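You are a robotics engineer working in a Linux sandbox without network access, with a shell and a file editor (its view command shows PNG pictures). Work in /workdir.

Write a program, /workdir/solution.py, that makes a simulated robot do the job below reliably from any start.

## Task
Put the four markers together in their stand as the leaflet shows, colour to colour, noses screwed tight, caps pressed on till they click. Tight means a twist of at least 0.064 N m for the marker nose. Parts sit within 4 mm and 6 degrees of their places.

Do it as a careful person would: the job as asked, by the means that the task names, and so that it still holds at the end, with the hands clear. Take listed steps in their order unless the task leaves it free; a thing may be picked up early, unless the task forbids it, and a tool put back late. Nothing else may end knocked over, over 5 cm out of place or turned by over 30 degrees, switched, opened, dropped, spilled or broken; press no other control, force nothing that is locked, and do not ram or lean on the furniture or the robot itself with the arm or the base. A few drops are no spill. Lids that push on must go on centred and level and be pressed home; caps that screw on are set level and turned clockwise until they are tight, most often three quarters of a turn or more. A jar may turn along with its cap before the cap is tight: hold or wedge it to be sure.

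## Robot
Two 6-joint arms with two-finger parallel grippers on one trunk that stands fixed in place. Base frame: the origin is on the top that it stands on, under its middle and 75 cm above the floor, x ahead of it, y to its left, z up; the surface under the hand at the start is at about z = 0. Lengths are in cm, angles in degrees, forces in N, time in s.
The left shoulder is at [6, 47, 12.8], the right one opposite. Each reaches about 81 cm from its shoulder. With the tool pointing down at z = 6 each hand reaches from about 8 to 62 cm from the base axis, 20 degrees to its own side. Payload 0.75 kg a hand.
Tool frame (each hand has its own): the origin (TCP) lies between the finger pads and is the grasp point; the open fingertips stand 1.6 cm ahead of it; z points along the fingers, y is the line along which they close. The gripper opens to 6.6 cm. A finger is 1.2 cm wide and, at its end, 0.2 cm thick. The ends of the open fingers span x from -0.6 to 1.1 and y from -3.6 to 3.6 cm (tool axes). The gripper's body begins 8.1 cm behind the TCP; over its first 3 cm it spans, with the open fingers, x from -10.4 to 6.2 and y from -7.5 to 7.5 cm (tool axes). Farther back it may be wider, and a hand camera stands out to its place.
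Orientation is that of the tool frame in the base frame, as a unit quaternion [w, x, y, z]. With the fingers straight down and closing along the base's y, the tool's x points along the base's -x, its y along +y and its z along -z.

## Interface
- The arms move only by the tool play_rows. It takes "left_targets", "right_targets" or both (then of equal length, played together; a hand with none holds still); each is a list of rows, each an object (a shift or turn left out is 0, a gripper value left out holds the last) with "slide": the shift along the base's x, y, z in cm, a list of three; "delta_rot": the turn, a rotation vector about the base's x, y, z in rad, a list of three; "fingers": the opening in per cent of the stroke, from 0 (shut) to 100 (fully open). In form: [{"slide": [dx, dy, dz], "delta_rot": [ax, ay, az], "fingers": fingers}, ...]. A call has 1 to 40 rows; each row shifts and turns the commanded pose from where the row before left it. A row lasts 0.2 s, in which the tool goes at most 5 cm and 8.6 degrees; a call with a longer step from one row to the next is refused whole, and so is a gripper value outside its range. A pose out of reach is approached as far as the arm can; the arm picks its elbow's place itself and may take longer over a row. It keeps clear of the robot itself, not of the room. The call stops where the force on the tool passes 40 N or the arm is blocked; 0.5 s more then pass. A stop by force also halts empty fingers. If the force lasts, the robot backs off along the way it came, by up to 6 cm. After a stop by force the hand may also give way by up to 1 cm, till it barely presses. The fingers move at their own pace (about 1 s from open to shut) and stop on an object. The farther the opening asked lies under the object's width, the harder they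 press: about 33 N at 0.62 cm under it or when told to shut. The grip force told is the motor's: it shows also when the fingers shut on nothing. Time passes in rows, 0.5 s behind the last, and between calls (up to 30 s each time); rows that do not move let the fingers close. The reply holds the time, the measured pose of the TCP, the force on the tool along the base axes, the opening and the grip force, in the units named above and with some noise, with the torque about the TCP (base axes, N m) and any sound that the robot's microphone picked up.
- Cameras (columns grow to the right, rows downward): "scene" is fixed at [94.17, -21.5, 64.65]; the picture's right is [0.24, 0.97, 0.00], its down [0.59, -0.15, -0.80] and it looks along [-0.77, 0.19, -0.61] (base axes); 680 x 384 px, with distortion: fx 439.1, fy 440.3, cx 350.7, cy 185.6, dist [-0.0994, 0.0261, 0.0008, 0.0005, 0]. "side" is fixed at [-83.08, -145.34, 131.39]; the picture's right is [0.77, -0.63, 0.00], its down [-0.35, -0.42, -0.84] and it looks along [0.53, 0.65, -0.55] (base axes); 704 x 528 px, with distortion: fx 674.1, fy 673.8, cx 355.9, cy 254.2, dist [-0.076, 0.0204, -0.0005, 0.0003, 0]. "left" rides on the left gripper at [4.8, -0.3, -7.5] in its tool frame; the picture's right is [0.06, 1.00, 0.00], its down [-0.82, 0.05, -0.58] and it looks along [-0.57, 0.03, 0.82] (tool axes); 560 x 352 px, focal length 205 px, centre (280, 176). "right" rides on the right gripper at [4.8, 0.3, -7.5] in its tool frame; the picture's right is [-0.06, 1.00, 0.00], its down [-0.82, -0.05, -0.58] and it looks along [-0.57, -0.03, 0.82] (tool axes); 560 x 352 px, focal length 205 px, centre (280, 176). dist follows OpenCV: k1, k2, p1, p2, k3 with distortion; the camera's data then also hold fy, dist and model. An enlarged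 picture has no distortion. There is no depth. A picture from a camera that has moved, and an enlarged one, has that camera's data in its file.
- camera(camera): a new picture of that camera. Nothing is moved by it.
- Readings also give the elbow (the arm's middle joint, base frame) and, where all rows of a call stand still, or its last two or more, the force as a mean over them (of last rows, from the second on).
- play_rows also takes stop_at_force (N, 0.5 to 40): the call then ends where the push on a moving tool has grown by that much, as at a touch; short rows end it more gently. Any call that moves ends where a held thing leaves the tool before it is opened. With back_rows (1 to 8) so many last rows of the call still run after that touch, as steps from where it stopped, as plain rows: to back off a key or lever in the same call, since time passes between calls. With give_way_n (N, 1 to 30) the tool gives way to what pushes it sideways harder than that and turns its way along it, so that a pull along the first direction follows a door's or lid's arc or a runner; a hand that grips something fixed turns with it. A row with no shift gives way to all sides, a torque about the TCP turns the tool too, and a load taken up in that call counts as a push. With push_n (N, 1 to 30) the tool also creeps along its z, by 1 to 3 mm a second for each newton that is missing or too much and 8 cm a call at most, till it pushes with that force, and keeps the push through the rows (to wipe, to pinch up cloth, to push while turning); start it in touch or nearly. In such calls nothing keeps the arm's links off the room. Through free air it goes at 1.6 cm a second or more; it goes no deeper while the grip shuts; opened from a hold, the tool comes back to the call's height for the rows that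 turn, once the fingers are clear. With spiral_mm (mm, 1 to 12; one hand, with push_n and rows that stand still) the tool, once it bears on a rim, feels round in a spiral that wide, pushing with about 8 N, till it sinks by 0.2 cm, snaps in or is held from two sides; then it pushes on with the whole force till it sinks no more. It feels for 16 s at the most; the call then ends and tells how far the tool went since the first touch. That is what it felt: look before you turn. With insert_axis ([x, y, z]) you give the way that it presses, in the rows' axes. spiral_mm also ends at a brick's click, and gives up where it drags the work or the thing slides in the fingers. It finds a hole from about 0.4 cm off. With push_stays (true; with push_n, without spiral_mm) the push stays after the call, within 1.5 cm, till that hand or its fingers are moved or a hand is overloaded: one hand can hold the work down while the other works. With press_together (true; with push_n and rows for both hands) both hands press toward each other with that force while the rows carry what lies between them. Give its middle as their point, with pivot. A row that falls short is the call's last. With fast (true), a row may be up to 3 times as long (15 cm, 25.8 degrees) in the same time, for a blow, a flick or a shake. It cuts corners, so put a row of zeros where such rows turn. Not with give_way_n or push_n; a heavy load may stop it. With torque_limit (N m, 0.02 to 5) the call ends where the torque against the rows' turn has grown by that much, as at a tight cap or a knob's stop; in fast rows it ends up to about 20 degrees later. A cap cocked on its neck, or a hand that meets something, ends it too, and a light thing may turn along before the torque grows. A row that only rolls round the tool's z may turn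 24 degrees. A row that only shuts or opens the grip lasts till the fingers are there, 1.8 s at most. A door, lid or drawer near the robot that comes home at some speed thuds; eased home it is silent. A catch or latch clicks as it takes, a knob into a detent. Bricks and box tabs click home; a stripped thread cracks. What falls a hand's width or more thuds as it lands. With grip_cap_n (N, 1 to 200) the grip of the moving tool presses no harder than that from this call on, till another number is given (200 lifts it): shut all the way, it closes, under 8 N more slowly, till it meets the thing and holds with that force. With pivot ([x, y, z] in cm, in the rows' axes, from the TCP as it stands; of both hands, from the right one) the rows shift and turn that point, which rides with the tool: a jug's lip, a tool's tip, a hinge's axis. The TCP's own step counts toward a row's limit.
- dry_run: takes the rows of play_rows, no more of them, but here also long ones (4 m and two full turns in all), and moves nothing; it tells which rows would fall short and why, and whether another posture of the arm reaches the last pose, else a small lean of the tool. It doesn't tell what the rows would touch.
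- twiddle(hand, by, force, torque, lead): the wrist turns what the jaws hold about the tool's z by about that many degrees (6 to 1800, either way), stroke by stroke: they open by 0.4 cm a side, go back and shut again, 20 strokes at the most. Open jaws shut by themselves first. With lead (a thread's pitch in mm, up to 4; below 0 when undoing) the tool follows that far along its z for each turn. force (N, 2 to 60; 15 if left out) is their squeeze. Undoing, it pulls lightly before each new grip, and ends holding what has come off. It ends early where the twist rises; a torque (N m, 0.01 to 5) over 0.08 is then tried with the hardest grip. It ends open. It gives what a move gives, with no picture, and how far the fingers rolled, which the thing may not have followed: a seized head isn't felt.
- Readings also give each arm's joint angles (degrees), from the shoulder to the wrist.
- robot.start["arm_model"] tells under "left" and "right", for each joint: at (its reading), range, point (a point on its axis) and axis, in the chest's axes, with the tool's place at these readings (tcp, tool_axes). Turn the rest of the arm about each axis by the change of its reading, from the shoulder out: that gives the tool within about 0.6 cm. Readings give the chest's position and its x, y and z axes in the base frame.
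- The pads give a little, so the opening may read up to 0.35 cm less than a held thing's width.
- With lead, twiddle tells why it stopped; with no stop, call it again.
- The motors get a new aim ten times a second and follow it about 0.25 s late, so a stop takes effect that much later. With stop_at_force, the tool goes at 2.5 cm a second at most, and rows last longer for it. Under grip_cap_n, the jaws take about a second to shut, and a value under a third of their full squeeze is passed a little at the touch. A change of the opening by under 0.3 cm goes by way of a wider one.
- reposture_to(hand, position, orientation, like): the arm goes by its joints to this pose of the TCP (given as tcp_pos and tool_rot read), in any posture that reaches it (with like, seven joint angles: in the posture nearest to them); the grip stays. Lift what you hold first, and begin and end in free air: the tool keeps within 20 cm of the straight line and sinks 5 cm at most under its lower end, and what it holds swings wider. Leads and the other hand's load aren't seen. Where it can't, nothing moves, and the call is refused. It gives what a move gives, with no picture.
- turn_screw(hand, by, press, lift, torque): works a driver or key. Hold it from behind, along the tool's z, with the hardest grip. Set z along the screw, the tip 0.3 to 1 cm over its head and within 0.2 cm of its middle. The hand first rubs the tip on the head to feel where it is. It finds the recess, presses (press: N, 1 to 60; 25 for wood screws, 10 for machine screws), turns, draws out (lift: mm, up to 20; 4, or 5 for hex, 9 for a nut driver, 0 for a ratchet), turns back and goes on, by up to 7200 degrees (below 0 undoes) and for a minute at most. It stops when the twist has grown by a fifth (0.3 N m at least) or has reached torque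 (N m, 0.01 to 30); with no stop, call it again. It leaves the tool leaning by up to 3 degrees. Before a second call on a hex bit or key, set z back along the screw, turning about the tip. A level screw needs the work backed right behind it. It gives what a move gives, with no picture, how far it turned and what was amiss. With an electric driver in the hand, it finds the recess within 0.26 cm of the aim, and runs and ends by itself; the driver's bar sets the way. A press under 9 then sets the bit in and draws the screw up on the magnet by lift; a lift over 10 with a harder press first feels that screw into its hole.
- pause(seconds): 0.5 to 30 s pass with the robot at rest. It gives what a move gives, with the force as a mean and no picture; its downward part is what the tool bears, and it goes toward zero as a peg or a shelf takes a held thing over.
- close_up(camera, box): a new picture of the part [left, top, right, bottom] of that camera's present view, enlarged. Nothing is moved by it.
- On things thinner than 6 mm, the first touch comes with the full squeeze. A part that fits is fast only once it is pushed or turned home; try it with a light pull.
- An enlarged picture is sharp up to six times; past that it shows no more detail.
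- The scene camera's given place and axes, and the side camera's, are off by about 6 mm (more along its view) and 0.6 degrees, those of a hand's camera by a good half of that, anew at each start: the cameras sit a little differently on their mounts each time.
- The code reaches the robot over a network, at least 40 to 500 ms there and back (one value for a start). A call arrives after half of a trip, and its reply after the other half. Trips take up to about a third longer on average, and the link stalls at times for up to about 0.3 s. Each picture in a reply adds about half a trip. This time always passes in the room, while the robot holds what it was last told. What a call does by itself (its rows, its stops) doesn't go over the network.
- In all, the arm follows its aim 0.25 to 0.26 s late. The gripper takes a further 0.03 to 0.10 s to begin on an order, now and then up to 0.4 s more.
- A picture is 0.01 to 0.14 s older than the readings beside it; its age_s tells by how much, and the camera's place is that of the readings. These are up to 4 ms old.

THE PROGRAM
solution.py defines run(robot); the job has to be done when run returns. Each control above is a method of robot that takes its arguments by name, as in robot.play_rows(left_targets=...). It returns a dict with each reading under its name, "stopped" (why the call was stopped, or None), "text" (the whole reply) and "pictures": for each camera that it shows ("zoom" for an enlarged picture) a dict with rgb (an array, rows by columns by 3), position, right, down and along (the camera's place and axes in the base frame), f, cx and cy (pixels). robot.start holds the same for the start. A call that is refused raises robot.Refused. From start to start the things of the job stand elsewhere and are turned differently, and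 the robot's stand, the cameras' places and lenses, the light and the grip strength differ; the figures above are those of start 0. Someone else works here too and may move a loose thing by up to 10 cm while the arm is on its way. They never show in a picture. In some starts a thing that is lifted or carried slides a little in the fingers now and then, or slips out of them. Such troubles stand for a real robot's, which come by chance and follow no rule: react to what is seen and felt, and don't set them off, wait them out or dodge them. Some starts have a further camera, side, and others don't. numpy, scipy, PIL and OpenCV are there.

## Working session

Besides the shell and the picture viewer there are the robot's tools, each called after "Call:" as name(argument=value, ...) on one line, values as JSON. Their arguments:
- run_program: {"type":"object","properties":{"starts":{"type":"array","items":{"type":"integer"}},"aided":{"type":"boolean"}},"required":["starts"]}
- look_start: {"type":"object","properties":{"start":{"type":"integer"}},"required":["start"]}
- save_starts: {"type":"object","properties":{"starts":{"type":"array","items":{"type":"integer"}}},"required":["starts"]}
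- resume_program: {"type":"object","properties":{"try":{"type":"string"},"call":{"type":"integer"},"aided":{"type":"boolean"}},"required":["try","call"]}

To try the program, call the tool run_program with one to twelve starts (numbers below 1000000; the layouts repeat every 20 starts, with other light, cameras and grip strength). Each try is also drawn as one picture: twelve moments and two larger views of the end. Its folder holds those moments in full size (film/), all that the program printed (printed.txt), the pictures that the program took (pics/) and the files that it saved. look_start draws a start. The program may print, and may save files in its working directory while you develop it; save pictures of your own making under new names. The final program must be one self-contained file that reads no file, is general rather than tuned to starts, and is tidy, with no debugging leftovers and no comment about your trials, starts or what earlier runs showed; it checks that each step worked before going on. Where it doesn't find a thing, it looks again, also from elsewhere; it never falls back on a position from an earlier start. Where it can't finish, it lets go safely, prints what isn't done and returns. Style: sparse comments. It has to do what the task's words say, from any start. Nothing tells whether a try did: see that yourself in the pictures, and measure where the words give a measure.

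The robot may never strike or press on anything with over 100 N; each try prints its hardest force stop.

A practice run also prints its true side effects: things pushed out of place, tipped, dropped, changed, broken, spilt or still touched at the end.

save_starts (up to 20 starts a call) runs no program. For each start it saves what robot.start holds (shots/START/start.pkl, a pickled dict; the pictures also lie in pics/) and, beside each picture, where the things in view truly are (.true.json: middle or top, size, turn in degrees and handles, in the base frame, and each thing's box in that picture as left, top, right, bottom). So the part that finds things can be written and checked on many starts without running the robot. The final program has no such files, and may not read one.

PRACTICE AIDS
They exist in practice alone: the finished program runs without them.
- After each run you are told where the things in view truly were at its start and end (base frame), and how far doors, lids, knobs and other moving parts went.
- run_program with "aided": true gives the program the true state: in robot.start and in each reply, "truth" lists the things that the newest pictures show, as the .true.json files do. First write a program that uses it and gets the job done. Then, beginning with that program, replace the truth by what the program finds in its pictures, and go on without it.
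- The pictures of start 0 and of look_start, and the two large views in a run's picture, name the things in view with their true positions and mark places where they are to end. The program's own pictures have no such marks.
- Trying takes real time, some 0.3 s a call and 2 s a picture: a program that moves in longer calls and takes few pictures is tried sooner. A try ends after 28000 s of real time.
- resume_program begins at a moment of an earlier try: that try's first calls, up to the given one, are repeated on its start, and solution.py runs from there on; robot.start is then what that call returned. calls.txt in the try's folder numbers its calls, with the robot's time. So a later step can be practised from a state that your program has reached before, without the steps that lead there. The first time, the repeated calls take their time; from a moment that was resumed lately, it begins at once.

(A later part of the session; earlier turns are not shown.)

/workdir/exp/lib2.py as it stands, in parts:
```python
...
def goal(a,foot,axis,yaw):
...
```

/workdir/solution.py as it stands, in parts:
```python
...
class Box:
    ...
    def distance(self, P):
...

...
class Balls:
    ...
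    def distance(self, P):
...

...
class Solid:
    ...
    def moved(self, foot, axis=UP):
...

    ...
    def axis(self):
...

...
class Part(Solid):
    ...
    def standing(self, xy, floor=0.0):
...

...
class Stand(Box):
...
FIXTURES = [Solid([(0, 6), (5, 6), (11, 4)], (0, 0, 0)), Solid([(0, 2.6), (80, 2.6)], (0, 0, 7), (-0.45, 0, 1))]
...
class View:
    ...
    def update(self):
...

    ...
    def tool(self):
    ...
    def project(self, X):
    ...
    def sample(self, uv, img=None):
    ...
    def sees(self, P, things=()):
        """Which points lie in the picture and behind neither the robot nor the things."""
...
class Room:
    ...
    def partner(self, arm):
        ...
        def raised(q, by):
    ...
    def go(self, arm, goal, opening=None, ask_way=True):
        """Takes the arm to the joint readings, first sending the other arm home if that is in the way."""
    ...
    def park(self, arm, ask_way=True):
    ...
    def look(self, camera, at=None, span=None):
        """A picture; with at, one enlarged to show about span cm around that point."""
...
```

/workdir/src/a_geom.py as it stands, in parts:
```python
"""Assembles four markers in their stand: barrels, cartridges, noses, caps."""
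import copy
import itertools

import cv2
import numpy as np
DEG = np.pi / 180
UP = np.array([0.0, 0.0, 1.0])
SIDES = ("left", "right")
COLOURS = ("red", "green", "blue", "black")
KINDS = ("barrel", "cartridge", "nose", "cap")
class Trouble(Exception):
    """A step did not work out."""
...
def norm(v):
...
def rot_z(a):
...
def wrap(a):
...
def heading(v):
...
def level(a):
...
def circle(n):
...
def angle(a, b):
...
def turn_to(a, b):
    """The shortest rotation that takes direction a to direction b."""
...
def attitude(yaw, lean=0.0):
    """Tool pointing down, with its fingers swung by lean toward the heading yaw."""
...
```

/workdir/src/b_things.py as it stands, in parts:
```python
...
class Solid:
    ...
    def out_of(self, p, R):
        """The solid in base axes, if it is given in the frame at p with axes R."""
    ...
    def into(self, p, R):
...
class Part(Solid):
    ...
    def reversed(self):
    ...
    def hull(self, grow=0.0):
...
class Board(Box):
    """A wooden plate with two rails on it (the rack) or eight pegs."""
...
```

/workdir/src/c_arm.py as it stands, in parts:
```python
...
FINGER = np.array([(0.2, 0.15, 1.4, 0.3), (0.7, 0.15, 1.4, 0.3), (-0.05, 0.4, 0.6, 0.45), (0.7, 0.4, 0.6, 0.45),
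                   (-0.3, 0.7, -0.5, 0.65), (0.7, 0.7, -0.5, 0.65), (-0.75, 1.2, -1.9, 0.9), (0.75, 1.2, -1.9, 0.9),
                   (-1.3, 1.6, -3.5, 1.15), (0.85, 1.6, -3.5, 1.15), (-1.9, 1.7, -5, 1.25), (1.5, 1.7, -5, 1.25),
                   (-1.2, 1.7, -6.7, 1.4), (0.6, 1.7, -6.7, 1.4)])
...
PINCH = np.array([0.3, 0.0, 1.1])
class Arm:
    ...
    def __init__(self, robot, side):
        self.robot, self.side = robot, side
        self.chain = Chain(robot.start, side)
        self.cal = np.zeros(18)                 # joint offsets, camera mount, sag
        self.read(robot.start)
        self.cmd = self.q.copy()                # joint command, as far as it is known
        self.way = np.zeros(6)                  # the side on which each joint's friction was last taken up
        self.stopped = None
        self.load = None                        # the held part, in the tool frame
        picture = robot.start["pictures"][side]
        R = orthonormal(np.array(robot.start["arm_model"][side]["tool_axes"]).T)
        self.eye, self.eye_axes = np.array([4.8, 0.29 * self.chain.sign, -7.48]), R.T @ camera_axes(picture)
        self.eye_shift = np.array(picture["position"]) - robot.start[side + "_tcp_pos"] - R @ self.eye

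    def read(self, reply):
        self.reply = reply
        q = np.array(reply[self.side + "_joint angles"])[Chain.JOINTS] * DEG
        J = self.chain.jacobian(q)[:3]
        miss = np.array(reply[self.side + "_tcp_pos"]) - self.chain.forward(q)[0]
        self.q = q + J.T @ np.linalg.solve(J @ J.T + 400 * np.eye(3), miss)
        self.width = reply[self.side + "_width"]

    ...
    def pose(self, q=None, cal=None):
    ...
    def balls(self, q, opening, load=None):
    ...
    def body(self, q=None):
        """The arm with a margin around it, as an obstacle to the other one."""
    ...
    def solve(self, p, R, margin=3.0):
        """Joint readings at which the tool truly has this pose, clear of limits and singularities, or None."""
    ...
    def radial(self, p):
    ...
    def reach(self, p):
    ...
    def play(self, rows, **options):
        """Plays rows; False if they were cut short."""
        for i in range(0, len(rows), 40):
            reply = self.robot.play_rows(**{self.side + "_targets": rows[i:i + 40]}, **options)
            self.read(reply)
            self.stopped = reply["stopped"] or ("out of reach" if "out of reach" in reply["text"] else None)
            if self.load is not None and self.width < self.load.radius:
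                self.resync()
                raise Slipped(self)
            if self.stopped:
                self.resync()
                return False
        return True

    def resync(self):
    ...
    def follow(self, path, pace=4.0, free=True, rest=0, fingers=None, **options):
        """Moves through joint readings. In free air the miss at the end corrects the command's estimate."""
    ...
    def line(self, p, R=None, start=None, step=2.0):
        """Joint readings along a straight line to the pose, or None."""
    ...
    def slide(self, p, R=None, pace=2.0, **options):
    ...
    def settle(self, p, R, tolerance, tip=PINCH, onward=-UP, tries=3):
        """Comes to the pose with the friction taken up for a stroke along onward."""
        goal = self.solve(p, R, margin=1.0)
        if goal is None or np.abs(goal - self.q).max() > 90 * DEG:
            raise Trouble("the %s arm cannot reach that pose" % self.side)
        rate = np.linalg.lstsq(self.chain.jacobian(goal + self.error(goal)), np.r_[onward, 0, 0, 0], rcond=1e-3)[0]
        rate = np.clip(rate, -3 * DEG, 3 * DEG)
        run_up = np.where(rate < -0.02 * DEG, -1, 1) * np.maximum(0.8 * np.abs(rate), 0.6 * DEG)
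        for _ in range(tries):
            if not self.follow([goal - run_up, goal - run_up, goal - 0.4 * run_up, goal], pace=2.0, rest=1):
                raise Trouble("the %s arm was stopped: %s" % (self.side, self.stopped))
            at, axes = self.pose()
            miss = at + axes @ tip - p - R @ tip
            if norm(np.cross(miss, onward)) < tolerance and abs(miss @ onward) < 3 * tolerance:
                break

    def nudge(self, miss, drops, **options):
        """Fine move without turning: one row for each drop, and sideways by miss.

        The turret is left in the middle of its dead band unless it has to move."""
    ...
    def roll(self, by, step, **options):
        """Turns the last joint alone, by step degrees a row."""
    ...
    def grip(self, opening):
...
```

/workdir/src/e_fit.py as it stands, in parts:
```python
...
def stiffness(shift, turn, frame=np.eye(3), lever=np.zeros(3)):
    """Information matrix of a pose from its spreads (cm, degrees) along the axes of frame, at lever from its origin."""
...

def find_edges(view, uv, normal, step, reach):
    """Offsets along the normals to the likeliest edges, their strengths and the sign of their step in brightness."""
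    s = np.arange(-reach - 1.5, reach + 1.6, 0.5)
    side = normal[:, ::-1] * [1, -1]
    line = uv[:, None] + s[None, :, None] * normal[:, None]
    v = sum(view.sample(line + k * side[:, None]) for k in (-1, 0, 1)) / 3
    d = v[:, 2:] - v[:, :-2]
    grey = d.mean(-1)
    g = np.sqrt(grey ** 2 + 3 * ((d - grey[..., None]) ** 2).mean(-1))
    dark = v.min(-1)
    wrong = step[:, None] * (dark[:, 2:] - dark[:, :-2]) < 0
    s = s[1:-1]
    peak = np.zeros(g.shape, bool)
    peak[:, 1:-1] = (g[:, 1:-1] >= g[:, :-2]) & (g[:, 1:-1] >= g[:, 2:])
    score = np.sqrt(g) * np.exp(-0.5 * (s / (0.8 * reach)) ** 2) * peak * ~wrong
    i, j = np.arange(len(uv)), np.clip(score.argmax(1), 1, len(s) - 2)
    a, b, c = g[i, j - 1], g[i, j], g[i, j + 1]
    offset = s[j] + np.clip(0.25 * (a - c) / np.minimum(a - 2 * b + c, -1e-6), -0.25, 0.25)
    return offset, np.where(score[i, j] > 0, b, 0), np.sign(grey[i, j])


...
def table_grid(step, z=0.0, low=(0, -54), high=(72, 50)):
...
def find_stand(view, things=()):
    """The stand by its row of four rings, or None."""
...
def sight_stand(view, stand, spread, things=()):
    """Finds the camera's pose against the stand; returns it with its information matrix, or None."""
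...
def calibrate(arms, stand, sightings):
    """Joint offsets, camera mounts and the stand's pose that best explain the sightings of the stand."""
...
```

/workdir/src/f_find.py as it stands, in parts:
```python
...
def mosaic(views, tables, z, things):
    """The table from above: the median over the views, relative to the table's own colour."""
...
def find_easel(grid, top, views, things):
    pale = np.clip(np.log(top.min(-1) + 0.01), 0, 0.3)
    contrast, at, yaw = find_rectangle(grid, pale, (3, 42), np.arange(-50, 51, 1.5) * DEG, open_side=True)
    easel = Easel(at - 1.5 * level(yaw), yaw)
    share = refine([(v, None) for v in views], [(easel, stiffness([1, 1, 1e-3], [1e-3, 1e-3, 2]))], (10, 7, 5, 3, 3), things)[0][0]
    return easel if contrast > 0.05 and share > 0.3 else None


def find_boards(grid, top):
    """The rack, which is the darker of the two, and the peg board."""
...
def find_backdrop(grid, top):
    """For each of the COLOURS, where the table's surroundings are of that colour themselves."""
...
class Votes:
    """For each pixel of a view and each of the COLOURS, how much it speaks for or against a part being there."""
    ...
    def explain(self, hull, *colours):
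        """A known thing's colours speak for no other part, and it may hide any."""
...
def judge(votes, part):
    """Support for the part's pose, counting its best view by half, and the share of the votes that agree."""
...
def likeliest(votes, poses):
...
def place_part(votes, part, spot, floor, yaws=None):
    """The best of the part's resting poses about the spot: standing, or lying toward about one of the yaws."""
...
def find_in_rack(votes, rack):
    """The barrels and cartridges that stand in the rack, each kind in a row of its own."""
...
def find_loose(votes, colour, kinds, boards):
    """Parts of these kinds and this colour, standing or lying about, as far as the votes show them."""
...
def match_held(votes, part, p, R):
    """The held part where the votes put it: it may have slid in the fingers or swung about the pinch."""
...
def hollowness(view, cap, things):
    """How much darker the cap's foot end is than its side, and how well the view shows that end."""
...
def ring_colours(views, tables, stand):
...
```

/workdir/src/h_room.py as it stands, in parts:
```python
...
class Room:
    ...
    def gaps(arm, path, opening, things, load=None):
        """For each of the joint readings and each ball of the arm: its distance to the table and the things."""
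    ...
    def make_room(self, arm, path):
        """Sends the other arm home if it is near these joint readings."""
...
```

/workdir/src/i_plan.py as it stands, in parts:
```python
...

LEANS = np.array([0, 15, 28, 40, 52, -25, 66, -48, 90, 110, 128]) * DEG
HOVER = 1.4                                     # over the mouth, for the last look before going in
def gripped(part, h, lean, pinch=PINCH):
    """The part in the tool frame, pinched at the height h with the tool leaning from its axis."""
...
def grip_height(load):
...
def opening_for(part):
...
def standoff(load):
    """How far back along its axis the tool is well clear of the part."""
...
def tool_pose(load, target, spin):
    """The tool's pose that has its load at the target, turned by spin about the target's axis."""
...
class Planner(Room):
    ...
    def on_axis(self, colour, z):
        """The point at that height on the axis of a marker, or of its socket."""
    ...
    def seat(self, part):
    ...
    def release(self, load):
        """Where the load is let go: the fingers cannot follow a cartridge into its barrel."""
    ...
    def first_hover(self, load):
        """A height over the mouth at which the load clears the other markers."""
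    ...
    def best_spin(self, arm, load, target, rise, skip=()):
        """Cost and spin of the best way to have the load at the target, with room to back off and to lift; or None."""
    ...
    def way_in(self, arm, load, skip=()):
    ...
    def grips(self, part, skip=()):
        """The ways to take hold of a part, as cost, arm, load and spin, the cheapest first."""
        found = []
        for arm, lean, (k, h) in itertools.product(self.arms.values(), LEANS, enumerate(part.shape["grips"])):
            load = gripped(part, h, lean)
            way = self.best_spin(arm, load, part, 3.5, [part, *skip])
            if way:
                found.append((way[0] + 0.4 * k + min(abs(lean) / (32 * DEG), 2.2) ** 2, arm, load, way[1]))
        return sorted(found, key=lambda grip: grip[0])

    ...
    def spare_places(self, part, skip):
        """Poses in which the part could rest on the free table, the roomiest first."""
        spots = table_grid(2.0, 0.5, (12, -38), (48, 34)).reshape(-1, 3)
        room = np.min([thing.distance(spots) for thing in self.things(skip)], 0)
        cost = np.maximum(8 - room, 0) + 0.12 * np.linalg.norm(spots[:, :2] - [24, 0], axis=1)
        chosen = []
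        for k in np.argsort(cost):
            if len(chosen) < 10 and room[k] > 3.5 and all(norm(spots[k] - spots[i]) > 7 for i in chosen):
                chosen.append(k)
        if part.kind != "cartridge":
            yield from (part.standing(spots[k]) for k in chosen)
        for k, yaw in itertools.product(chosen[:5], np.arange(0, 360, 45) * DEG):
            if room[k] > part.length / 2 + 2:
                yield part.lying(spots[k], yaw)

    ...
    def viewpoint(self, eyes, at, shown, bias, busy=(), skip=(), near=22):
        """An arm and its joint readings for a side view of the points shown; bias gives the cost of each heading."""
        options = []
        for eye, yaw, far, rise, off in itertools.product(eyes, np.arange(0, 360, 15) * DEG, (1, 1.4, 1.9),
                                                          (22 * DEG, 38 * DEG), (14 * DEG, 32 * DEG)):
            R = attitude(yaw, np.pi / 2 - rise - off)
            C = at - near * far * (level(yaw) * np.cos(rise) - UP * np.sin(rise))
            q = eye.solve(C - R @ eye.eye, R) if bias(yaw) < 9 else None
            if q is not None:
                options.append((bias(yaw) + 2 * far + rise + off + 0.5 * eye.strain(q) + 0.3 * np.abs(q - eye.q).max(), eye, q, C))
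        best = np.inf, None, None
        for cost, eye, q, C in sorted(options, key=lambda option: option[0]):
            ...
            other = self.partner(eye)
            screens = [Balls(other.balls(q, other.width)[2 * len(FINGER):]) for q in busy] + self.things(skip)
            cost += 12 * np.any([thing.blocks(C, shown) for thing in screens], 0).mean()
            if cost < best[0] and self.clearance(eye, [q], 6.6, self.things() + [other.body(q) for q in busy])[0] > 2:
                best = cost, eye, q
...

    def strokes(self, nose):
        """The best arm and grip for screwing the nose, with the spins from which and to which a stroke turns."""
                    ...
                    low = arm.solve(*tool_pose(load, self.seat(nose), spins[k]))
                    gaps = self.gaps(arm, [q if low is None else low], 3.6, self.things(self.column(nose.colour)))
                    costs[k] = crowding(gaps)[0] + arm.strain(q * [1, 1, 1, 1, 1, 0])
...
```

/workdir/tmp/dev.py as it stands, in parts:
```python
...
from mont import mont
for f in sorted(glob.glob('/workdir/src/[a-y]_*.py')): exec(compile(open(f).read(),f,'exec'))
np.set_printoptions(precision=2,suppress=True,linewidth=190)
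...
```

```bash
cd /workdir && python3 - <<'E'
s=open('src/i_plan.py').read()
s=s.replace("LEANS = np.array([0, 15, 28, 40, 52, -25, 66, -48, 90, 110, 128]) * DEG","LEANS = {0: 0, 15: 0.2, 28: 0.8, 40: 1.6, 52: 2.6, 66: 4.2, -48: 5, 90: 4.2, 110: 4.8, 128: 5.5}     # degrees: cost")
s=s.replace("load = gripped(part, h, lean)\n","load = gripped(part, h, lean * DEG)\n").replace("min(abs(lean) / (32 * DEG), 2.2) ** 2","LEANS[lean]")
s=s.replace('''        if part.kind != "cartridge":
            yield from (part.standing(spots[k]) for k in chosen)
''','''        yield from (part.standing(spots[k]) for k in chosen)
''')
s=s.replace('''            screens = [Balls(other.balls(q, other.width)[2 * len(FINGER):]) for q in busy] + self.things(skip)
''','''            poses = list(busy) or [other.q]
            screens = [Balls(other.balls(pose, other.width)[2 * len(FINGER):]) for pose in poses] + self.things(skip)
''').replace("[other.body(q) for q in busy])[0] > 2:","[other.body(pose) for pose in poses])[0] > 2:")
s=s.replace("self.gaps(arm, [q if low is None else low], 3.6,","self.gaps(arm, [q if low is None else low], opening_for(nose),")
open('src/i_plan.py','w').write(s)

s=open('src/c_arm.py').read()
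s=s.replace("np.maximum(0.8 * np.abs(rate), 0.6 * DEG)","np.maximum(0.8 * np.abs(rate), np.array([3, 6, 6, 5, 5, 5]) * DEG / 10)")
s=s.replace('''        self.stopped = None
''','''        self.stopped, self.clicked = None, False
''')
s=s.replace('''            if self.load is not None and self.width''','''            self.clicked |= bool(re.search("heard.*(snap|click)", reply["text"]))
            if self.load is not None and self.width''')
s=s.replace('''        self.reply = reply
''','''        self.reply = reply  #D
''')
s=s.replace('''        for _ in range(tries):
            if not self.follow([goal - run_up, goal - run_up, goal - 0.4 * run_up, goal], pace=2.0, rest=1):
                raise Trouble("the %s arm was stopped: %s" % (self.side, self.stopped))
            at, axes = self.pose()
            miss = at + axes @ tip - p - R @ tip
            if norm(np.cross(miss, onward)) < tolerance and abs(miss @ onward) < 3 * tolerance:
                break
''','''        for _ in range(tries):
            if not self.follow([goal - run_up, goal - run_up, goal - 0.4 * run_up, goal], pace=2.0, rest=1):
                raise Trouble("the %s arm was stopped: %s" % (self.side, self.stopped))
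            if self.is_at(p, R, tolerance, tip, onward):
                break

    def is_at(self, p, R, tolerance, tip=PINCH, onward=-UP):
        at, axes = self.pose()
        miss = at + axes @ tip - p - R @ tip
        return norm(np.cross(miss, onward)) < tolerance and abs(miss @ onward) < 2.5 * tolerance
''')
open('src/c_arm.py','w').write(s)
s=open('src/a_geom.py').read()
s=s.replace("import itertools\n","import itertools\nimport re\n")
open('src/a_geom.py','w').write(s)
E
cat > src/j_survey.py <<'E'


# ---------------------------------------------------------------- surveying the table

# Tool poses from which the right hand overlooks the table (x, y, z, heading, lean); the left one mirrors them.
OVERVIEW = np.array([(25, -44, 27, 5, 10), (30, -40, 25, 75, 15), (40, -24, 26, 10, 15), (28, -27, 26, -5, 10),
                     (17, -22, 27, 10, 10), (22, -24, 26, 145, 0)])
UNKNOWN = Box([30, 0, 0], np.eye(3), [20, 45, 12])


class Surveyor(Planner):
    def __init__(self, robot):
        super().__init__(robot)
        self.tables = {}                        # the table's colour in each camera
        self.backdrop = None

    def tour(self, arm, poses):
        """Pictures from those of the poses that the hand can get to."""
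        views = []
        for x, y, z, yaw, lean in poses:
            try:
                self.go(arm, arm.solve([x, y, z], attitude(yaw * DEG, lean * DEG)), 6.6)
            except Trouble:
                continue
            views.append(self.look(arm.side))
        self.park(arm)
        return views

    def overview(self, arm, jitter=0.0):
        poses = OVERVIEW + jitter * self.random.uniform(-1, 1, OVERVIEW.shape) * [8, 10, 0, 60, 10]
        return list(poses * [1, -arm.chain.sign, 1, arm.chain.sign, 1])

    def around_stand(self, arm):
        out = arm.radial(self.stand.o)
        for turn, short, z in ((60, 7, 19), (0, 10, 17), (-60, 7, 19)):
            yaw = out + turn * arm.chain.sign * DEG
            p = self.stand.o + level(out) * min(-short, 46 - arm.reach(self.stand.o)) - 2 * level(yaw)
            yield p[0], p[1], z, yaw / DEG, 0

    def glances(self):
        """Pictures in which to look for the stand, the handiest first."""
        yield self.look("scene", np.array([33.0, -4, 0]), 85)
        yield self.look("scene", np.array([25.0, 2, 0]), 45)
        if "side" in self.robot.start["pictures"]:
            yield self.look("side", np.array([25.0, 2, 0]), 55)
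        for arm in self.arms.values():
            yield from self.tour(arm, self.overview(arm))

    def first_survey(self):
        """Finds the stand, calibrates both arms on it, and finds everything else."""
        self.keep_out = [UNKNOWN]
        for arm in self.arms.values():
            self.park(arm)
        for glance in self.glances():
            self.stand = find_stand(glance, FIXTURES)
            if self.stand is None:
                continue
            views = [view for arm in self.arms.values() for view in self.tour(arm, self.overview(arm) + list(self.around_stand(arm)))]
            for spread in (8, 1):
                sightings = [sighting for sighting in (sight_stand(view, self.stand, spread) for view in views) if sighting]
                misses = calibrate(self.arms, self.stand, sightings)
                for view in views:
                    view.update()
            note("calibration", np.round(misses, 1), self.stand.o)  #D
            good = [sighting[0].camera for sighting, miss in zip(sightings, misses) if miss < 6]
            if min(good.count(side) for side in SIDES) >= 3:
                return self.survey(views)
            for arm in self.arms.values():
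                arm.cal = np.zeros(18)
        raise Trouble("the stand was not found")

    def survey(self, views=()):
        """Finds the stand, the furniture and all loose parts anew; looks from elsewhere while something is missing."""
        views = list(views)
        self.keep_out = [UNKNOWN]
        for jitter in (0, 1, 1):
            if jitter or not views:
                views = views[-10:]
                for arm in self.arms.values():
                    views += [] if arm.load else self.tour(arm, self.overview(arm, jitter))
            scene = self.look("scene", np.array([33.0, -4, 0]), 85)
            if self.locate_stand(views, scene) and self.take_stock([scene] + views):
                break
        self.keep_out = []

    def carry_along(self, old):
        for key in self.fitted:
            self.parts[key] = self.parts[key].into(old.o, old.R).out_of(self.stand.o, self.stand.R)

    def locate_stand(self, views, scene):
        old = self.stand
        guesses = itertools.chain([copy.copy(old)], (find_stand(view, FIXTURES) for view in [scene] + views))
        for guess in filter(None, guesses):
            if guess.R[:, 0] @ old.R[:, 0] < 0:
                guess = Stand(guess.o + 2 * Stand.ASIDE * guess.R[:, 1], heading(-guess.R[:, 0]))
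            self.stand, guess.colours = guess, old.colours
            self.carry_along(old)
            old = copy.copy(guess)
            share = refine([(view, None) for view in views], [(guess, ON_TABLE)], (10, 7, 5, 3, 3), self.screens())[0][0]
            self.carry_along(old)
            old = guess
            note("stand", guess.o, heading(guess.R[:, 0]) / DEG, share)  #D
            if share > 0.55:
                refine([(scene, stiffness(0.8, 0.8))], [(guess, None)], (6, 4, 3, 2, 2), self.screens())
                return True
        return False

    def screens(self):
        return FIXTURES + [self.parts[key] for key in self.fitted]

    def votes(self, view, skip=()):
        things = [self.easel, self.stand] + FIXTURES + list(self.parts.values())
        return Votes(view, self.tables[view.camera], [thing for thing in things if thing not in skip], self.backdrop)

    def take_stock(self, views):
        """Finds furniture and loose parts in the views; False if a part is missing."""
        screens = self.screens() + [self.stand]
        if not self.tables:
            spots = table_grid(2, 0, (10, -38), (44, 14)).reshape(-1, 3)
            for camera in ("scene",) + SIDES:
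                shown = [view.sample(view.project(spots[view.sees(spots, screens)])) for view in views if view.camera == camera]
                self.tables[camera] = np.median(np.vstack(shown), 0)
            self.stand.colours = ring_colours(views, self.tables, self.stand)
        grid, top = mosaic(views, self.tables, Board.TOP, screens)
        self.easel = find_easel(grid, top, views, screens) or self.easel
        boards = find_boards(grid, top)
        self.boards = boards if len(boards) >= len(self.boards) else self.boards
        self.backdrop = find_backdrop(grid, top)
        self.parts = {key: self.parts[key] for key in self.fitted}
        votes = [self.votes(view) for view in views]
        held = [arm.load.key for arm in self.arms.values() if arm.load]

        def missing():
            return [key for key in itertools.product(KINDS, COLOURS) if key not in self.parts and key not in held]

        for rack in (board for board in self.boards if board.rails and any(key[0] in KINDS[:2] for key in missing())):
            for part in find_in_rack(votes, rack):
                if part.key in missing():
                    self.parts[part.key] = part
                    for vote in votes:
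                        vote.explain(part.hull(0.4), part.colour)
        for colour in COLOURS:
            kinds = [kind for kind, other in missing() if other == colour]
            for part in find_loose(votes, colour, kinds, self.boards) if kinds else []:
                self.parts[part.key] = part
        note("stock", self.easel.o, [b.middle for b in self.boards], missing(), [(str(p), p.middle.round(1).tolist()) for p in self.parts.values() if not p.upright])  #D
        return not missing()
E
cat > src/z_main.py <<'E'


# ---------------------------------------------------------------- the job

FULL_THREAD = 1100 * DEG
TIGHT = 0.09                                    # N m; the job asks for 0.064
DOWN = [0, 0, -1]


class Job(Surveyor):
    def __init__(self, robot):
        super().__init__(robot)
        self.done = set()
        self.tries = dict.fromkeys(itertools.product(KINDS, COLOURS), 0)
        self.known_ends = []                    # lying caps whose open end is known

    # ------------------------------------------------------------ looking closely

    def follow_stand(self, views, others=()):
        """Fits the cameras and the stand to each other."""
        old = copy.copy(self.stand)
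        cameras = [(view, stiffness(0.25, 0.35)) for view in views]
        share, count, _ = refine(cameras, [(self.stand, ON_TABLE)], (14, 10, 7, 5, 3, 3), self.screens() + list(others))
        note("  stand", np.round(share, 2), count, self.stand.o - old.o)  #D
        if share[0] < 0.5:
            self.stand = old
            raise Trouble("the stand is not where it was")
        self.carry_along(old)

    def sight(self, arm, part):
        """The part as the hand's camera finds it from close by, in the arm's own reckoning."""
        view = self.look(arm.side, part.at(0.6 * part.length), 18 if part.key in self.fitted else part.length + 6)
        seen, agree = copy.copy(part), 1
        leeway = stiffness([0.3, 0.3, 0.02], 0.5) if part.upright else stiffness([0.3, 0.3, 0.03], [0.7, 0.7, 5])
        if part.key in self.fitted:
            self.follow_stand([view])
            part = self.parts[part.key]
            seen, leeway = copy.copy(part), stiffness([0.15, 0.15, 0.05], 0.5)
        elif not (part.tall and part.upright):
            votes = [self.votes(view, [part])]
            floor = part.o[2] - (0 if part.upright else part.shape["lying"][1])
            seen = place_part(votes, part, part.middle, floor, None if part.upright else [heading(part.axis)])
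            agree = judge(votes, seen)[1]
        share = refine([(view, None)], [(seen, leeway)], (10, 7, 5, 3, 3, 3), self.things([part]))[0][0]
        note(" sight", part, seen.middle - part.middle, seen.axis, "share %.2f agree %.2f" % (share, agree))  #D
        if share < 0.4 or agree < 0.4 or norm(seen.middle - part.middle) > 1.5:
            raise Trouble("the %s is not where it was" % part)
        return seen.into(*view.tool).out_of(*arm.pose())

    def find_open_end(self, cap):
        """A lying cap the right way round: its open end shows dark, and failing that it is the one nearer the board."""
        ends, hollow = [cap, cap.reversed()], []
        for end in ends:
            eye, q = self.viewpoint(self.arms.values(), end.o, end.at(np.array([-0.1, -0.5])),
                                    lambda yaw: (wrap(yaw - heading(end.axis)) / (18 * DEG)) ** 2, skip=[cap], near=16)
            if eye:
                self.go(eye, q, 6.6)
                view = self.look(eye.side, cap.middle, 10)
                floor = cap.o[2] - cap.shape["lying"][1]
                seen = place_part([self.votes(view, [cap])], end, end.middle, floor, [heading(end.axis)])
                refine([(view, None)], [(seen, stiffness([0.3, 0.3, 0.15], [0.7, 0.7, 5]))], (8, 6, 4, 3, 3), self.things([cap]))
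                dark, shown = hollowness(view, seen, self.things([cap]))
                note(" end", end.o, dark, shown)  #D
            hollow.append(dark - 0.3 if eye and shown else 0)
        near = [min([board.distance(end.o) for board in self.boards], default=0) for end in ends]
        return ends[int(hollow[1] - hollow[0] + 0.1 * np.sign(near[0] - near[1]) > 0)]

    def measure(self, arm, eye):
        """Looks at the load over its mouth with both hands' cameras; returns where the arm has to take it."""
        held = arm.held()
        mouth = self.mouth(held)
        own = self.look(arm.side, held.at(0.5), 14)
        side = self.look(eye.side, (held.at(3) + mouth.o * [1, 1, 0] + UP) / 2, max(held.o[2] + 5, 16))
        self.follow_stand([own, side], [held])
        cameras = [(own, stiffness(0.15, 0.3)), (side, stiffness(0.15, 0.3))]
        column = [(self.stand, None)] + [(part, stiffness(0.06, 1.0)) for part in self.column(held.colour)]
        others = [part for part in self.screens() if part not in self.column(held.colour)]
        if len(column) > 1:
            refine(cameras, column, (7, 5, 4, 3), others + [held])
        p, R = own.tool
        votes = [self.votes(own), self.votes(side)]
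        seen = match_held(votes, arm.load.out_of(p, R), p, R)
        leeway = stiffness([0.2, 0.06, 0.2], [0.7, 2, 2], R, seen.axis * grip_height(arm.load))
        shares = refine(cameras, [(seen, leeway)] + column, (10, 8, 6, 4, 3, 3), others)[0]
        note("  align", np.round(shares, 2), "agree %.2f" % judge(votes, seen)[1], "slid", seen.into(*own.tool).o - arm.load.o, "tilt", seen.axis[:2] / DEG, "miss", seen.o - self.mouth(held).o, "tool", own.tool[0] - arm.pose()[0])  #D
        if shares[0] < 0.35:
            raise Trouble("the %s is not in the fingers as it should be" % held)
        arm.load = seen.into(*own.tool)
        held = arm.held()
        return held.moved(held.o + self.mouth(held).o - seen.o, turn_to(seen.axis, UP) @ held.axis)

    def inspect(self, part, eye=None):
        """Checks from the side that the part is on its marker; notes its pose and returns its height over its seat."""
        middle = self.on_axis(part.colour, part.at(part.length)[2] / 2 + 1)
        if eye is None:
            eye, q = self.viewpoint(self.arms.values(), middle, part.at(np.linspace(0.3, 1, 4) * part.length),
                                    lambda yaw: 0, skip=self.column(part.colour) + [part, self.stand])
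            self.go(eye or self.arms["left"], q, 6.6)
        view = self.look(eye.side, middle, part.at(part.length)[2] + 6)
        self.fitted.discard(part.key)
        self.parts.pop(part.key, None)
        self.follow_stand([view], [part])
        guesses = [self.seat(part).raised(dz) for dz in np.arange(-0.3, 2.5, 0.1)]
        votes = [self.votes(view)]
        seen = self.seat(part) if part.kind == "cartridge" else guesses[likeliest(votes, guesses)]
        share = refine([(view, None)], [(seen, stiffness([0.06, 0.06, 0.25], 1.0))], (8, 6, 4, 3, 3), self.screens() + [self.stand])[0][0]
        note(" inspect", part, seen.o - self.seat(part).o, seen.axis[:2] / DEG, "share %.2f agree %.2f" % (share, judge(votes, seen)[1]))  #D
        if share < 0.35:
            raise Trouble("the %s is not on its marker" % part)
        height = seen.o[2] - self.seat(part).o[2]
        self.parts[part.key] = seen
        self.fitted.add(part.key)
        return height

    # ------------------------------------------------------------ taking and leaving

    def approach(self, arm, part, load, spin):
        """Looks at the part from close by and brings the open fingers around it; returns it as seen."""
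        p, R = tool_pose(load, part, spin)
        back = standoff(load)
        path = [arm.solve(p + away, R, margin=1.0) for away in (-back * R[:, 2], 0, 3.5 * UP)]
        self.make_room(arm, [q for q in path if q is not None])
        self.go(arm, path[0], opening_for(part))
        seen = self.sight(arm, part)
        p, R = tool_pose(load, seen if not part.upright else seen.moved(seen.at(grip_height(load)) - grip_height(load) * UP), spin)
        arm.settle(p - (back - 1.8) * R[:, 2], R, 0.1, onward=R[:, 2])
        if not arm.slide(p, R, pace=0.8, rest=1) or not arm.is_at(p, R, 0.35, onward=R[:, 2]):
            raise Trouble("the fingers did not get around the %s" % part)
        note(" at grip", (arm.pose()[0] - p) @ R)  #D
        return seen

    @staticmethod
    def pinch(arm, part):
        if not -0.4 < arm.grip(0) - 2 * part.radius < 0.25:
            raise Trouble("the fingers did not close on the %s" % part)

    def pick(self, part, arm, load, spin):
        note("pick", part, part.middle, arm.side, "lean %.0f spin %.0f" % (np.arctan2(-load.axis[0], -load.axis[2]) / DEG, spin / DEG))  #D
        seen = self.approach(arm, part, load, spin)
        self.pinch(arm, part)
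        del self.parts[part.key]
        arm.load = seen.into(*arm.pose())
        arm.load.o[1] -= arm.load.at(grip_height(arm.load))[1]
        if not arm.slide(arm.pose()[0] + 3.5 * UP, pace=1.2):
            raise Trouble("the %s did not come free" % part)

    @staticmethod
    def let_go(arm, load):
        arm.load = None
        arm.grip(opening_for(load) - 0.2)
        arm.resync()
        p, R = arm.pose()
        arm.slide(p - standoff(load) * R[:, 2], pace=1.5)

    @staticmethod
    def sink(arm, z, force, pace):
        """Lowers the load's foot to the height z or until it bears on something; returns by how much it is short."""
        for _ in range(3):
            short = arm.held().o[2] - z
            if short < 0.1:
                break
            free = arm.slide(arm.pose()[0] - short * UP, pace=pace, free=False, stop_at_force=force)
            if arm.clicked or not free and arm.held().o[2] - z > short - 0.25:
                break
        note("  sink", "short %.2f" % (arm.held().o[2] - z), arm.stopped, arm.clicked, arm.reply[arm.side + "_force"])  #D
        return arm.held().o[2] - z

    def put_down(self, arm, rest, spin):
        note("put down", rest, rest.middle, rest.axis)  #D
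        load, arm.clicked = arm.load, False
        p, R = tool_pose(load, rest, spin)
        self.make_room(arm, [arm.solve(p + 3.5 * UP, R, margin=1.0)])
        self.go(arm, arm.solve(p + 3.5 * UP, R, margin=1.0))
        arm.settle(p + 1.5 * UP, R, 0.3)
        self.sink(arm, rest.o[2] - 0.4, 4, 0.15)
        self.let_go(arm, load)
        self.parts[load.key] = rest
        self.known_ends.append(rest)

    def put_aside(self, arm):
        """Sets the load down on the free table, if possible where it can be taken up better."""
        held = arm.held()
        detour = self.detour(held, [(0, arm, arm.load, 0)])
        if detour:
            return self.put_down(arm, *detour[2:])
        for rest in self.spare_places(held, []):
            way = self.best_spin(arm, arm.load, rest, 3.5)
            if way:
                return self.put_down(arm, rest, way[1])
        raise Trouble("there is no place to set the %s down" % held)

    def fetch(self, key):
        """Takes the part up so that it can go into the stand, if need be by way of a spare place."""
        if key not in self.parts:
            raise Trouble("the %s %s was not found" % key[::-1])
        part = self.parts[key]
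        if part.kind == "cap" and not part.upright and part not in self.known_ends:
            part = self.parts[key] = self.find_open_end(part)
        for last in (False, False, True):
            part = self.parts[key]
            grips = self.grips(part)
            direct = self.direct(grips, [part])
            limit = direct[0] - 3 if direct else np.inf
            detour = self.detour(part, grips, limit) if grips and limit > 7 and not last else None
            if direct and not detour:
                self.pick(part, *direct[1:])
                return direct[1]
            if not detour:
                break
            _, (_, arm, load, spin), rest, spin_there = detour
            self.pick(part, arm, load, spin)
            self.put_down(arm, rest, spin_there)
        raise Trouble("no hand can take the %s to the stand" % part)

    # ------------------------------------------------------------ putting in

    @staticmethod
    def enter(arm, goal, tolerance):
        """Steers the load's foot down through the goal; False if it bore on the rim."""
        for attempt in range(6):
            miss = goal - arm.held().o
            for _ in range(5):
                if miss[2] < -0.42:
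                    arm.nudge(0.8 * miss, [min(0.35, -miss[2] - 0.2)])
                    miss = goal - arm.held().o
            note("   over", miss * 10)  #D
            if norm(miss[:2]) < tolerance + 0.01 * attempt or attempt == 5:
                break
            arm.nudge(0.8 * miss, [-(1.7 + miss[2]) / 2] * 2 + [0.35] * 2)
        arm.nudge(np.zeros(3), [0.12] * max(int((0.65 - miss[2]) / 0.12), 2), stop_at_force=4)
        note("   enter", (goal - arm.held().o) * 10, arm.stopped, arm.reply[arm.side + "_force"])  #D
        return goal[2] - arm.held().o[2] > 0.25

    def drive_home(self, arm, aim):
        """Takes the load from its mouth down to where it is let go; False if it sticks on the way."""
        load = arm.load
        z = aim.o[2] + self.release(load).o[2] - self.mouth(load).o[2]
        if load.kind == "nose":
            return self.sink(arm, z + 0.3, 4, 0.12) < 0.85
        if load.kind != "cap":
            return self.sink(arm, z - 0.05, 6, 0.4) < 0.55
        if self.sink(arm, z - 0.2, 5, 0.15) > 1.2:
            return False
        self.press(arm)
        return True

    @staticmethod
    def press(arm):
        for push in (9, 14, 20):
            arm.play([{} for _ in range(8)], push_n=push, insert_axis=DOWN)
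            note("  press", push, arm.clicked)  #D
            if arm.clicked:
                break

    def insert(self, arm):
        """Puts the load into or onto its marker and lets go; returns the arm that watched."""
        way = self.way_in(arm, arm.load)
        if way is None:
            self.put_aside(arm)
            return self.insert(self.fetch(self.known_ends[-1].key))
        spin, eye, aim, gap = way[1], self.partner(arm), self.mouth(arm.load), self.first_hover(arm.load)
        note("insert", aim, aim.o, "spin %.0f" % (spin / DEG))  #D
        busy = [arm.solve(*tool_pose(arm.load, at, spin), margin=1.0) for at in (aim.raised(gap), aim, self.release(arm.load))]
        busy = [q for q in busy if q is not None]
        shown = (aim.at(np.array([-1, 0.1, HOVER + 0.3]))[:, None] + 1.2 * circle(4)).reshape(-1, 3)
        _, q = self.viewpoint([eye], aim.o, shown, lambda yaw: 4 * np.cos(yaw - spin) ** 2, busy, self.column(aim.colour) + [self.stand])
        self.go(arm, busy[0])
        self.go(eye, q, 6.6, ask_way=False)
        arm.clicked, bumps = False, 0
        for _ in range(9):
            arm.settle(*tool_pose(arm.load, aim.raised(gap), spin), 0.15 if gap == HOVER else 0.5, tip=arm.load.o)
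            low, gap, aim = gap == HOVER, HOVER, self.measure(arm, eye)
            held = arm.held()
            if not low or angle(held.axis, aim.axis) > (2 + bumps / 2) * DEG or norm((held.o - aim.o)[:2]) > 0.4:
                continue
            feel = 0.07 * (bumps > 1) * level(2.2 * bumps)
            if self.enter(arm, aim.o + feel, 0.12 if held.kind == "cap" else 0.05) and self.drive_home(arm, aim):
                self.let_go(arm, arm.load)
                return eye
            arm.slide(arm.pose()[0] + UP * (aim.o[2] + HOVER + 0.5 - arm.held().o[2]), pace=1.0)
            bumps += 1
            if held.kind == "cap" and bumps == 2:
                arm.load = arm.load.reversed()
                raise Trouble("the %s is the wrong way up" % held)
        raise Trouble("the %s does not go in" % arm.load)

    # ------------------------------------------------------------ screwing

    @staticmethod
    def swing(arm, centre, by, step, **options):
        """Turns the hand clockwise about the upright through centre; returns how far it got."""
        p, R = arm.pose()
        if R[2, 2] < -0.99:
            arm.roll(by, step, **options)
        else:
            turns = [rot_z(-a) for a in np.linspace(0, by, int(abs(by) / (min(step, 7.5) * DEG)) + 2)[1:]]
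            path = [arm.solve(centre + turn @ (p - centre), turn @ R, margin=0.5) for turn in turns]
            arm.follow(list(itertools.takewhile(lambda q: q is not None, path)), free=not options, **options)
        return by + wrap(heading(R[:, 1]) - heading(arm.pose()[1][:, 1]) - by - np.sign(by) * -by / 2) - np.sign(by) * by / 2

    def screw(self, nose, push):
        """Runs the nose down its thread and tightens it; True if the twist rose to the limit twice."""
        arm, load, first, last = self.strokes(nose)
        spin = (first + last) / 2
        note("screw", nose, arm.side, "lean %.0f" % (np.arctan2(-load.axis[0], -load.axis[2]) / DEG), first / DEG, last / DEG)  #D
        sweep = [arm.solve(*tool_pose(load, nose, a), margin=1.0) for a in np.linspace(first, last, 9)]
        self.make_room(arm, [q for q in sweep if q is not None])
        high = nose.o[2] - self.seat(nose).o[2]
        seen = self.approach(arm, nose, load, spin)
        seen = seen.moved(seen.at(1.7) - 1.7 * UP)
        needed = (FULL_THREAD + 100 * DEG) * np.clip(high / 0.5, 0, 1) * (high > 0.2)
        turned, stops, tightening = 0.0, 0, 0
        while stops < 2 and tightening < 7:
            running = turned < needed
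            span = min(first - last, max(needed - turned, 120 * DEG) if running else 100 * DEG)
            start, at = (first + last + span) / 2, seen.raised(-high * min(turned / max(needed, 0.1), 1))
            self.swing(arm, at.o, spin - start, 23)
            if not arm.is_at(*tool_pose(load, at, start), 0.12):
                arm.settle(*tool_pose(load, at, start), 0.1, tries=2)
            self.pinch(arm, nose)
            force = dict(push_n=8 if running else push, insert_axis=DOWN)
            arm.play([{} for _ in range(3)], **force)
            arm.resync()
            step = 15 if running else 6
            gone = self.swing(arm, at.o, span, step, torque_limit=0.1 if running else TIGHT, **force)
            stopped = "torque" in (arm.stopped or "") and span - gone > 1.5 * step * DEG
            note("  stroke", force["push_n"], "%.0f of %.0f" % (gone / DEG, span / DEG), stopped, "w %.2f" % arm.width, load.out_of(*arm.pose()).o - at.o, (arm.stopped or "")[:60])  #D
            arm.grip(opening_for(nose))
            arm.resync()
            spin, turned = start - gone, needed if stopped and running else turned + max(gone, 20 * DEG)
            stops, tightening = stops + (stopped and not running), tightening + (not running)
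        self.let_go(arm, load)
        return stops == 2

    # ------------------------------------------------------------ the steps in their order

    def install(self, key):
        kind, colour = key
        part = Part(kind, colour)
        if key in self.fitted:
            height = self.inspect(self.parts[key])
        else:
            holder = [arm for arm in self.arms.values() if arm.load and arm.load.key == key]
            eye = self.insert(holder[0] if holder else self.fetch(key))
            height = self.inspect(self.seat(part), eye)
        if kind == "nose":
            tight = self.screw(self.parts[key], 16 + 2 * min(self.tries[key], 2))
            height = self.inspect(self.parts[key])
            if not tight:
                raise Trouble("the %s is not tight" % part)
        if kind == "cap" and height > 0.25:
            cap = self.parts[key]
            grips = self.grips(cap, self.column(colour))
            if grips:
                _, arm, load, spin = grips[0]
                self.pinch(arm, self.approach(arm, cap, load, spin))
                arm.clicked = False
                self.press(arm)
                self.let_go(arm, load)
                height = self.inspect(cap)
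        if height > 0.35:
            raise Trouble("the %s stands %.1f cm too high" % (part, height))
        self.done.add(key)

    def next_task(self):
        """The leaflet's order: all barrels, all cartridges, all noses, all caps; the far markers first."""
        for arm in self.arms.values():
            if arm.load and self.tries[arm.load.key] < 5:
                return arm.load.key
        for before, kind in zip((None,) + KINDS, KINDS):
            ready = [colour for colour in COLOURS if (kind, colour) not in self.done and self.tries[kind, colour] < 5
                     and (before is None or (before, colour) in self.done)]
            if ready:
                return kind, min(ready, key=lambda colour: (self.tries[kind, colour] // 2, -self.arms["left"].reach(self.on_axis(colour, 0))))
        return None

    def withdraw(self, arm):
        """Takes the hand out of whatever it was doing, and home."""
        arm.play([{}, {}])
        p, R = arm.pose()
        if arm.load:
            held = arm.held()
            over = norm((held.o - self.mouth(held).o)[:2]) < 1.5
            path = arm.line(p + UP * (max(self.mouth(held).o[2] + 2 - held.o[2], 1) if over else 3), step=1.0)
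        else:
            arm.grip(max(arm.width, 4.0))
            path = arm.line(p - 6 * R[:, 2], step=1.0) if p[2] < 20 else None
        if path:
            arm.follow(path, 1.0)
        if arm.load and self.tries[arm.load.key] >= 3:
            self.put_aside(arm)
        self.park(arm)

    def attempt(self, step, *arguments):
        try:
            step(*arguments)
            return True
        except (Trouble, self.robot.Refused) as trouble:
            note("TROUBLE", trouble)  #D
            self.trouble = trouble
            return False

    def clear_hands(self):
        for arm in sorted(self.arms.values(), key=lambda arm: arm.pose()[0][2] - 20 * bool(arm.load)):
            if not self.attempt(self.withdraw, arm):
                self.attempt(self.withdraw, arm)

    def work(self):
        self.first_survey()
        while key := self.next_task():
            if not self.attempt(self.install, key):
                print("%s %s: %s" % (key[1], key[0], self.trouble))
                self.tries[key] += 1
                self.clear_hands()
                self.attempt(self.survey)


def run(robot):
    job = Job(robot)
    watch(job)  #D
    if not job.attempt(job.work):
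        print("stopped:", job.trouble)
    job.clear_hands()
    left = ["%s %s" % key[::-1] for key in job.tries if key not in job.done]
    print("not done: " + ", ".join(left) if left else "all four markers are assembled")
E
python3 - <<'E'
s=open('/workdir/src/z_main.py').read()
s=s.replace("        return by + wrap(heading(R[:, 1]) - heading(arm.pose()[1][:, 1]) - by - np.sign(by) * -by / 2) - np.sign(by) * by / 2\n","        return by / 2 + wrap(heading(R[:, 1]) - heading(arm.pose()[1][:, 1]) - by / 2)\n")
s=s.replace('''        self.known_ends = [] ''','''        self.trouble = None
        self.known_ends = [] ''')
open('/workdir/src/z_main.py','w').write(s)
s=open('/workdir/src/e_fit.py').read()
s=s.replace('''def find_edges(''','''ON_TABLE = stiffness([1, 1, 1e-3], [1e-3, 1e-3, 2])


def find_edges(''')
open('/workdir/src/e_fit.py','w').write(s)
s=open('/workdir/src/f_find.py').read()
s=s.replace("[(easel, stiffness([1, 1, 1e-3], [1e-3, 1e-3, 2]))]","[(easel, ON_TABLE)]")
open('/workdir/src/f_find.py','w').write(s)
E
cat > exp/log.py <<'E'

import pickle, time, traceback
np.set_printoptions(precision=2, suppress=True, linewidth=250)
DEV=dict(job=None,clock=0,calls=0,log=[],lines=[],truth=None)
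def note(*a):
    DEV['lines'].append('%6.1f #%d p%d '%(DEV['clock'],DEV['calls'],len(DEV['log'])-1)+' '.join(map(str,a)))
def watch(job): DEV['job']=job
def _state(j):
    st=j.stand
    return dict(arms={k:dict(q=a.q.copy(),width=a.width,cal=a.cal.copy(),load=a.load and (a.load.kind,a.load.colour,a.load.o.copy(),a.load.axis.copy())) for k,a in j.arms.items()},
        stand=st and (st.o.copy(),heading(st.R[:,0]),list(st.colours)),parts=[(*k,v.o.copy(),v.axis.copy()) for k,v in j.parts.items()],fitted=set(j.fitted),
        easel=(j.easel.o.copy(),heading(j.easel.R[:,0])),boards=[(b.middle,heading(b.R[:,0]),b.rails) for b in j.boards],tables=j.tables,backdrop=j.backdrop)
class Spy:
    def __init__(s, robot): s.r=robot; s.start=robot.start; s.Refused=robot.Refused
    def play_rows(s, **k):
        DEV['calls']+=1;r=s.r.play_rows(**k); DEV['clock']=r['clock']
        h=[l for l in r['text'].split('\n') if 'heard' in l or 'out of reach' in l]
        if h or r['stopped'] and not('stop_at_force' in k or 'torque_limit' in k): note('    !',h,r['stopped'])
        return r
    def keep(s, r, cam, name):
        DEV['calls']+=1;p=dict(r['pictures'][name]); p['rgb']=cv2.imencode('.jpg',p['rgb'],[cv2.IMWRITE_JPEG_QUALITY,93])[1]
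        DEV['log'].append(dict(cam=cam,pic=p,clock=DEV['clock'],call=DEV['calls'],truth=r.get('truth'),**_state(DEV['job'])))
        return r
    def camera(s, camera): return s.keep(s.r.camera(camera=camera), camera, camera)
    def close_up(s, camera, box): return s.keep(s.r.close_up(camera=camera, box=box), camera, 'zoom')
_look=Room.look
def _look2(self,*a,**k):
    v=_look(self,*a,**k);v.entry=DEV['log'][-1];return v
Room.look=_look2
_refine=refine
def refine(views,bodies,reaches,others=()):
    r=_refine(views,bodies,reaches,others)
    for v,_ in views:
        if hasattr(v,'entry'): v.entry['fit']=(v.C.copy(),v.R.copy(),[(b.kind,b.colour,b.o.copy(),b.axis.copy()) for b,_ in bodies if isinstance(b,Part)],DEV['job'].stand and (DEV['job'].stand.o.copy(),heading(DEV['job'].stand.R[:,0])))
    return r
_run=run
def run(robot):
    t0=time.time()
    try: _run(Spy(robot))
    except Exception: note(traceback.format_exc());print(traceback.format_exc()[-600:])
    finally:
        print('clock %.0f cpu %.0f real %.0f pics %d'%(DEV['clock'],time.process_time(),time.time()-t0,len(DEV['log'])))
        open('notes.txt','w').write('\n'.join(DEV['lines'])+'\n')
        st=dict(robot.start);st['pictures']={k:{**p,'rgb':np.zeros(p['rgb'].shape,np.uint8)} for k,p in st['pictures'].items()}
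        pickle.dump((st,DEV['log']),open('log.pkl','wb'))
E
cat > build.sh <<'E'
#!/bin/bash
# ./build.sh [extra dev file] | ./build.sh final
cd /workdir
if [ "$1" = final ]; then cat src/[a-z]_*.py | grep -v '#D$' > solution.py
else cat src/[a-z]_*.py $1 exp/log.py > solution.py; fi
python3 -m py_compile solution.py; python3 -m pyflakes solution.py 2>/dev/null | head
E
./build.sh; sed -i "s#src/\[a-y\]_\*.py#src/[a-z]_*.py#" tmp/dev.py; echo 'def note(*a): print(*a)' >> tmp/dev.py; wc -l solution.py
```

```text
2107 solution.py
```

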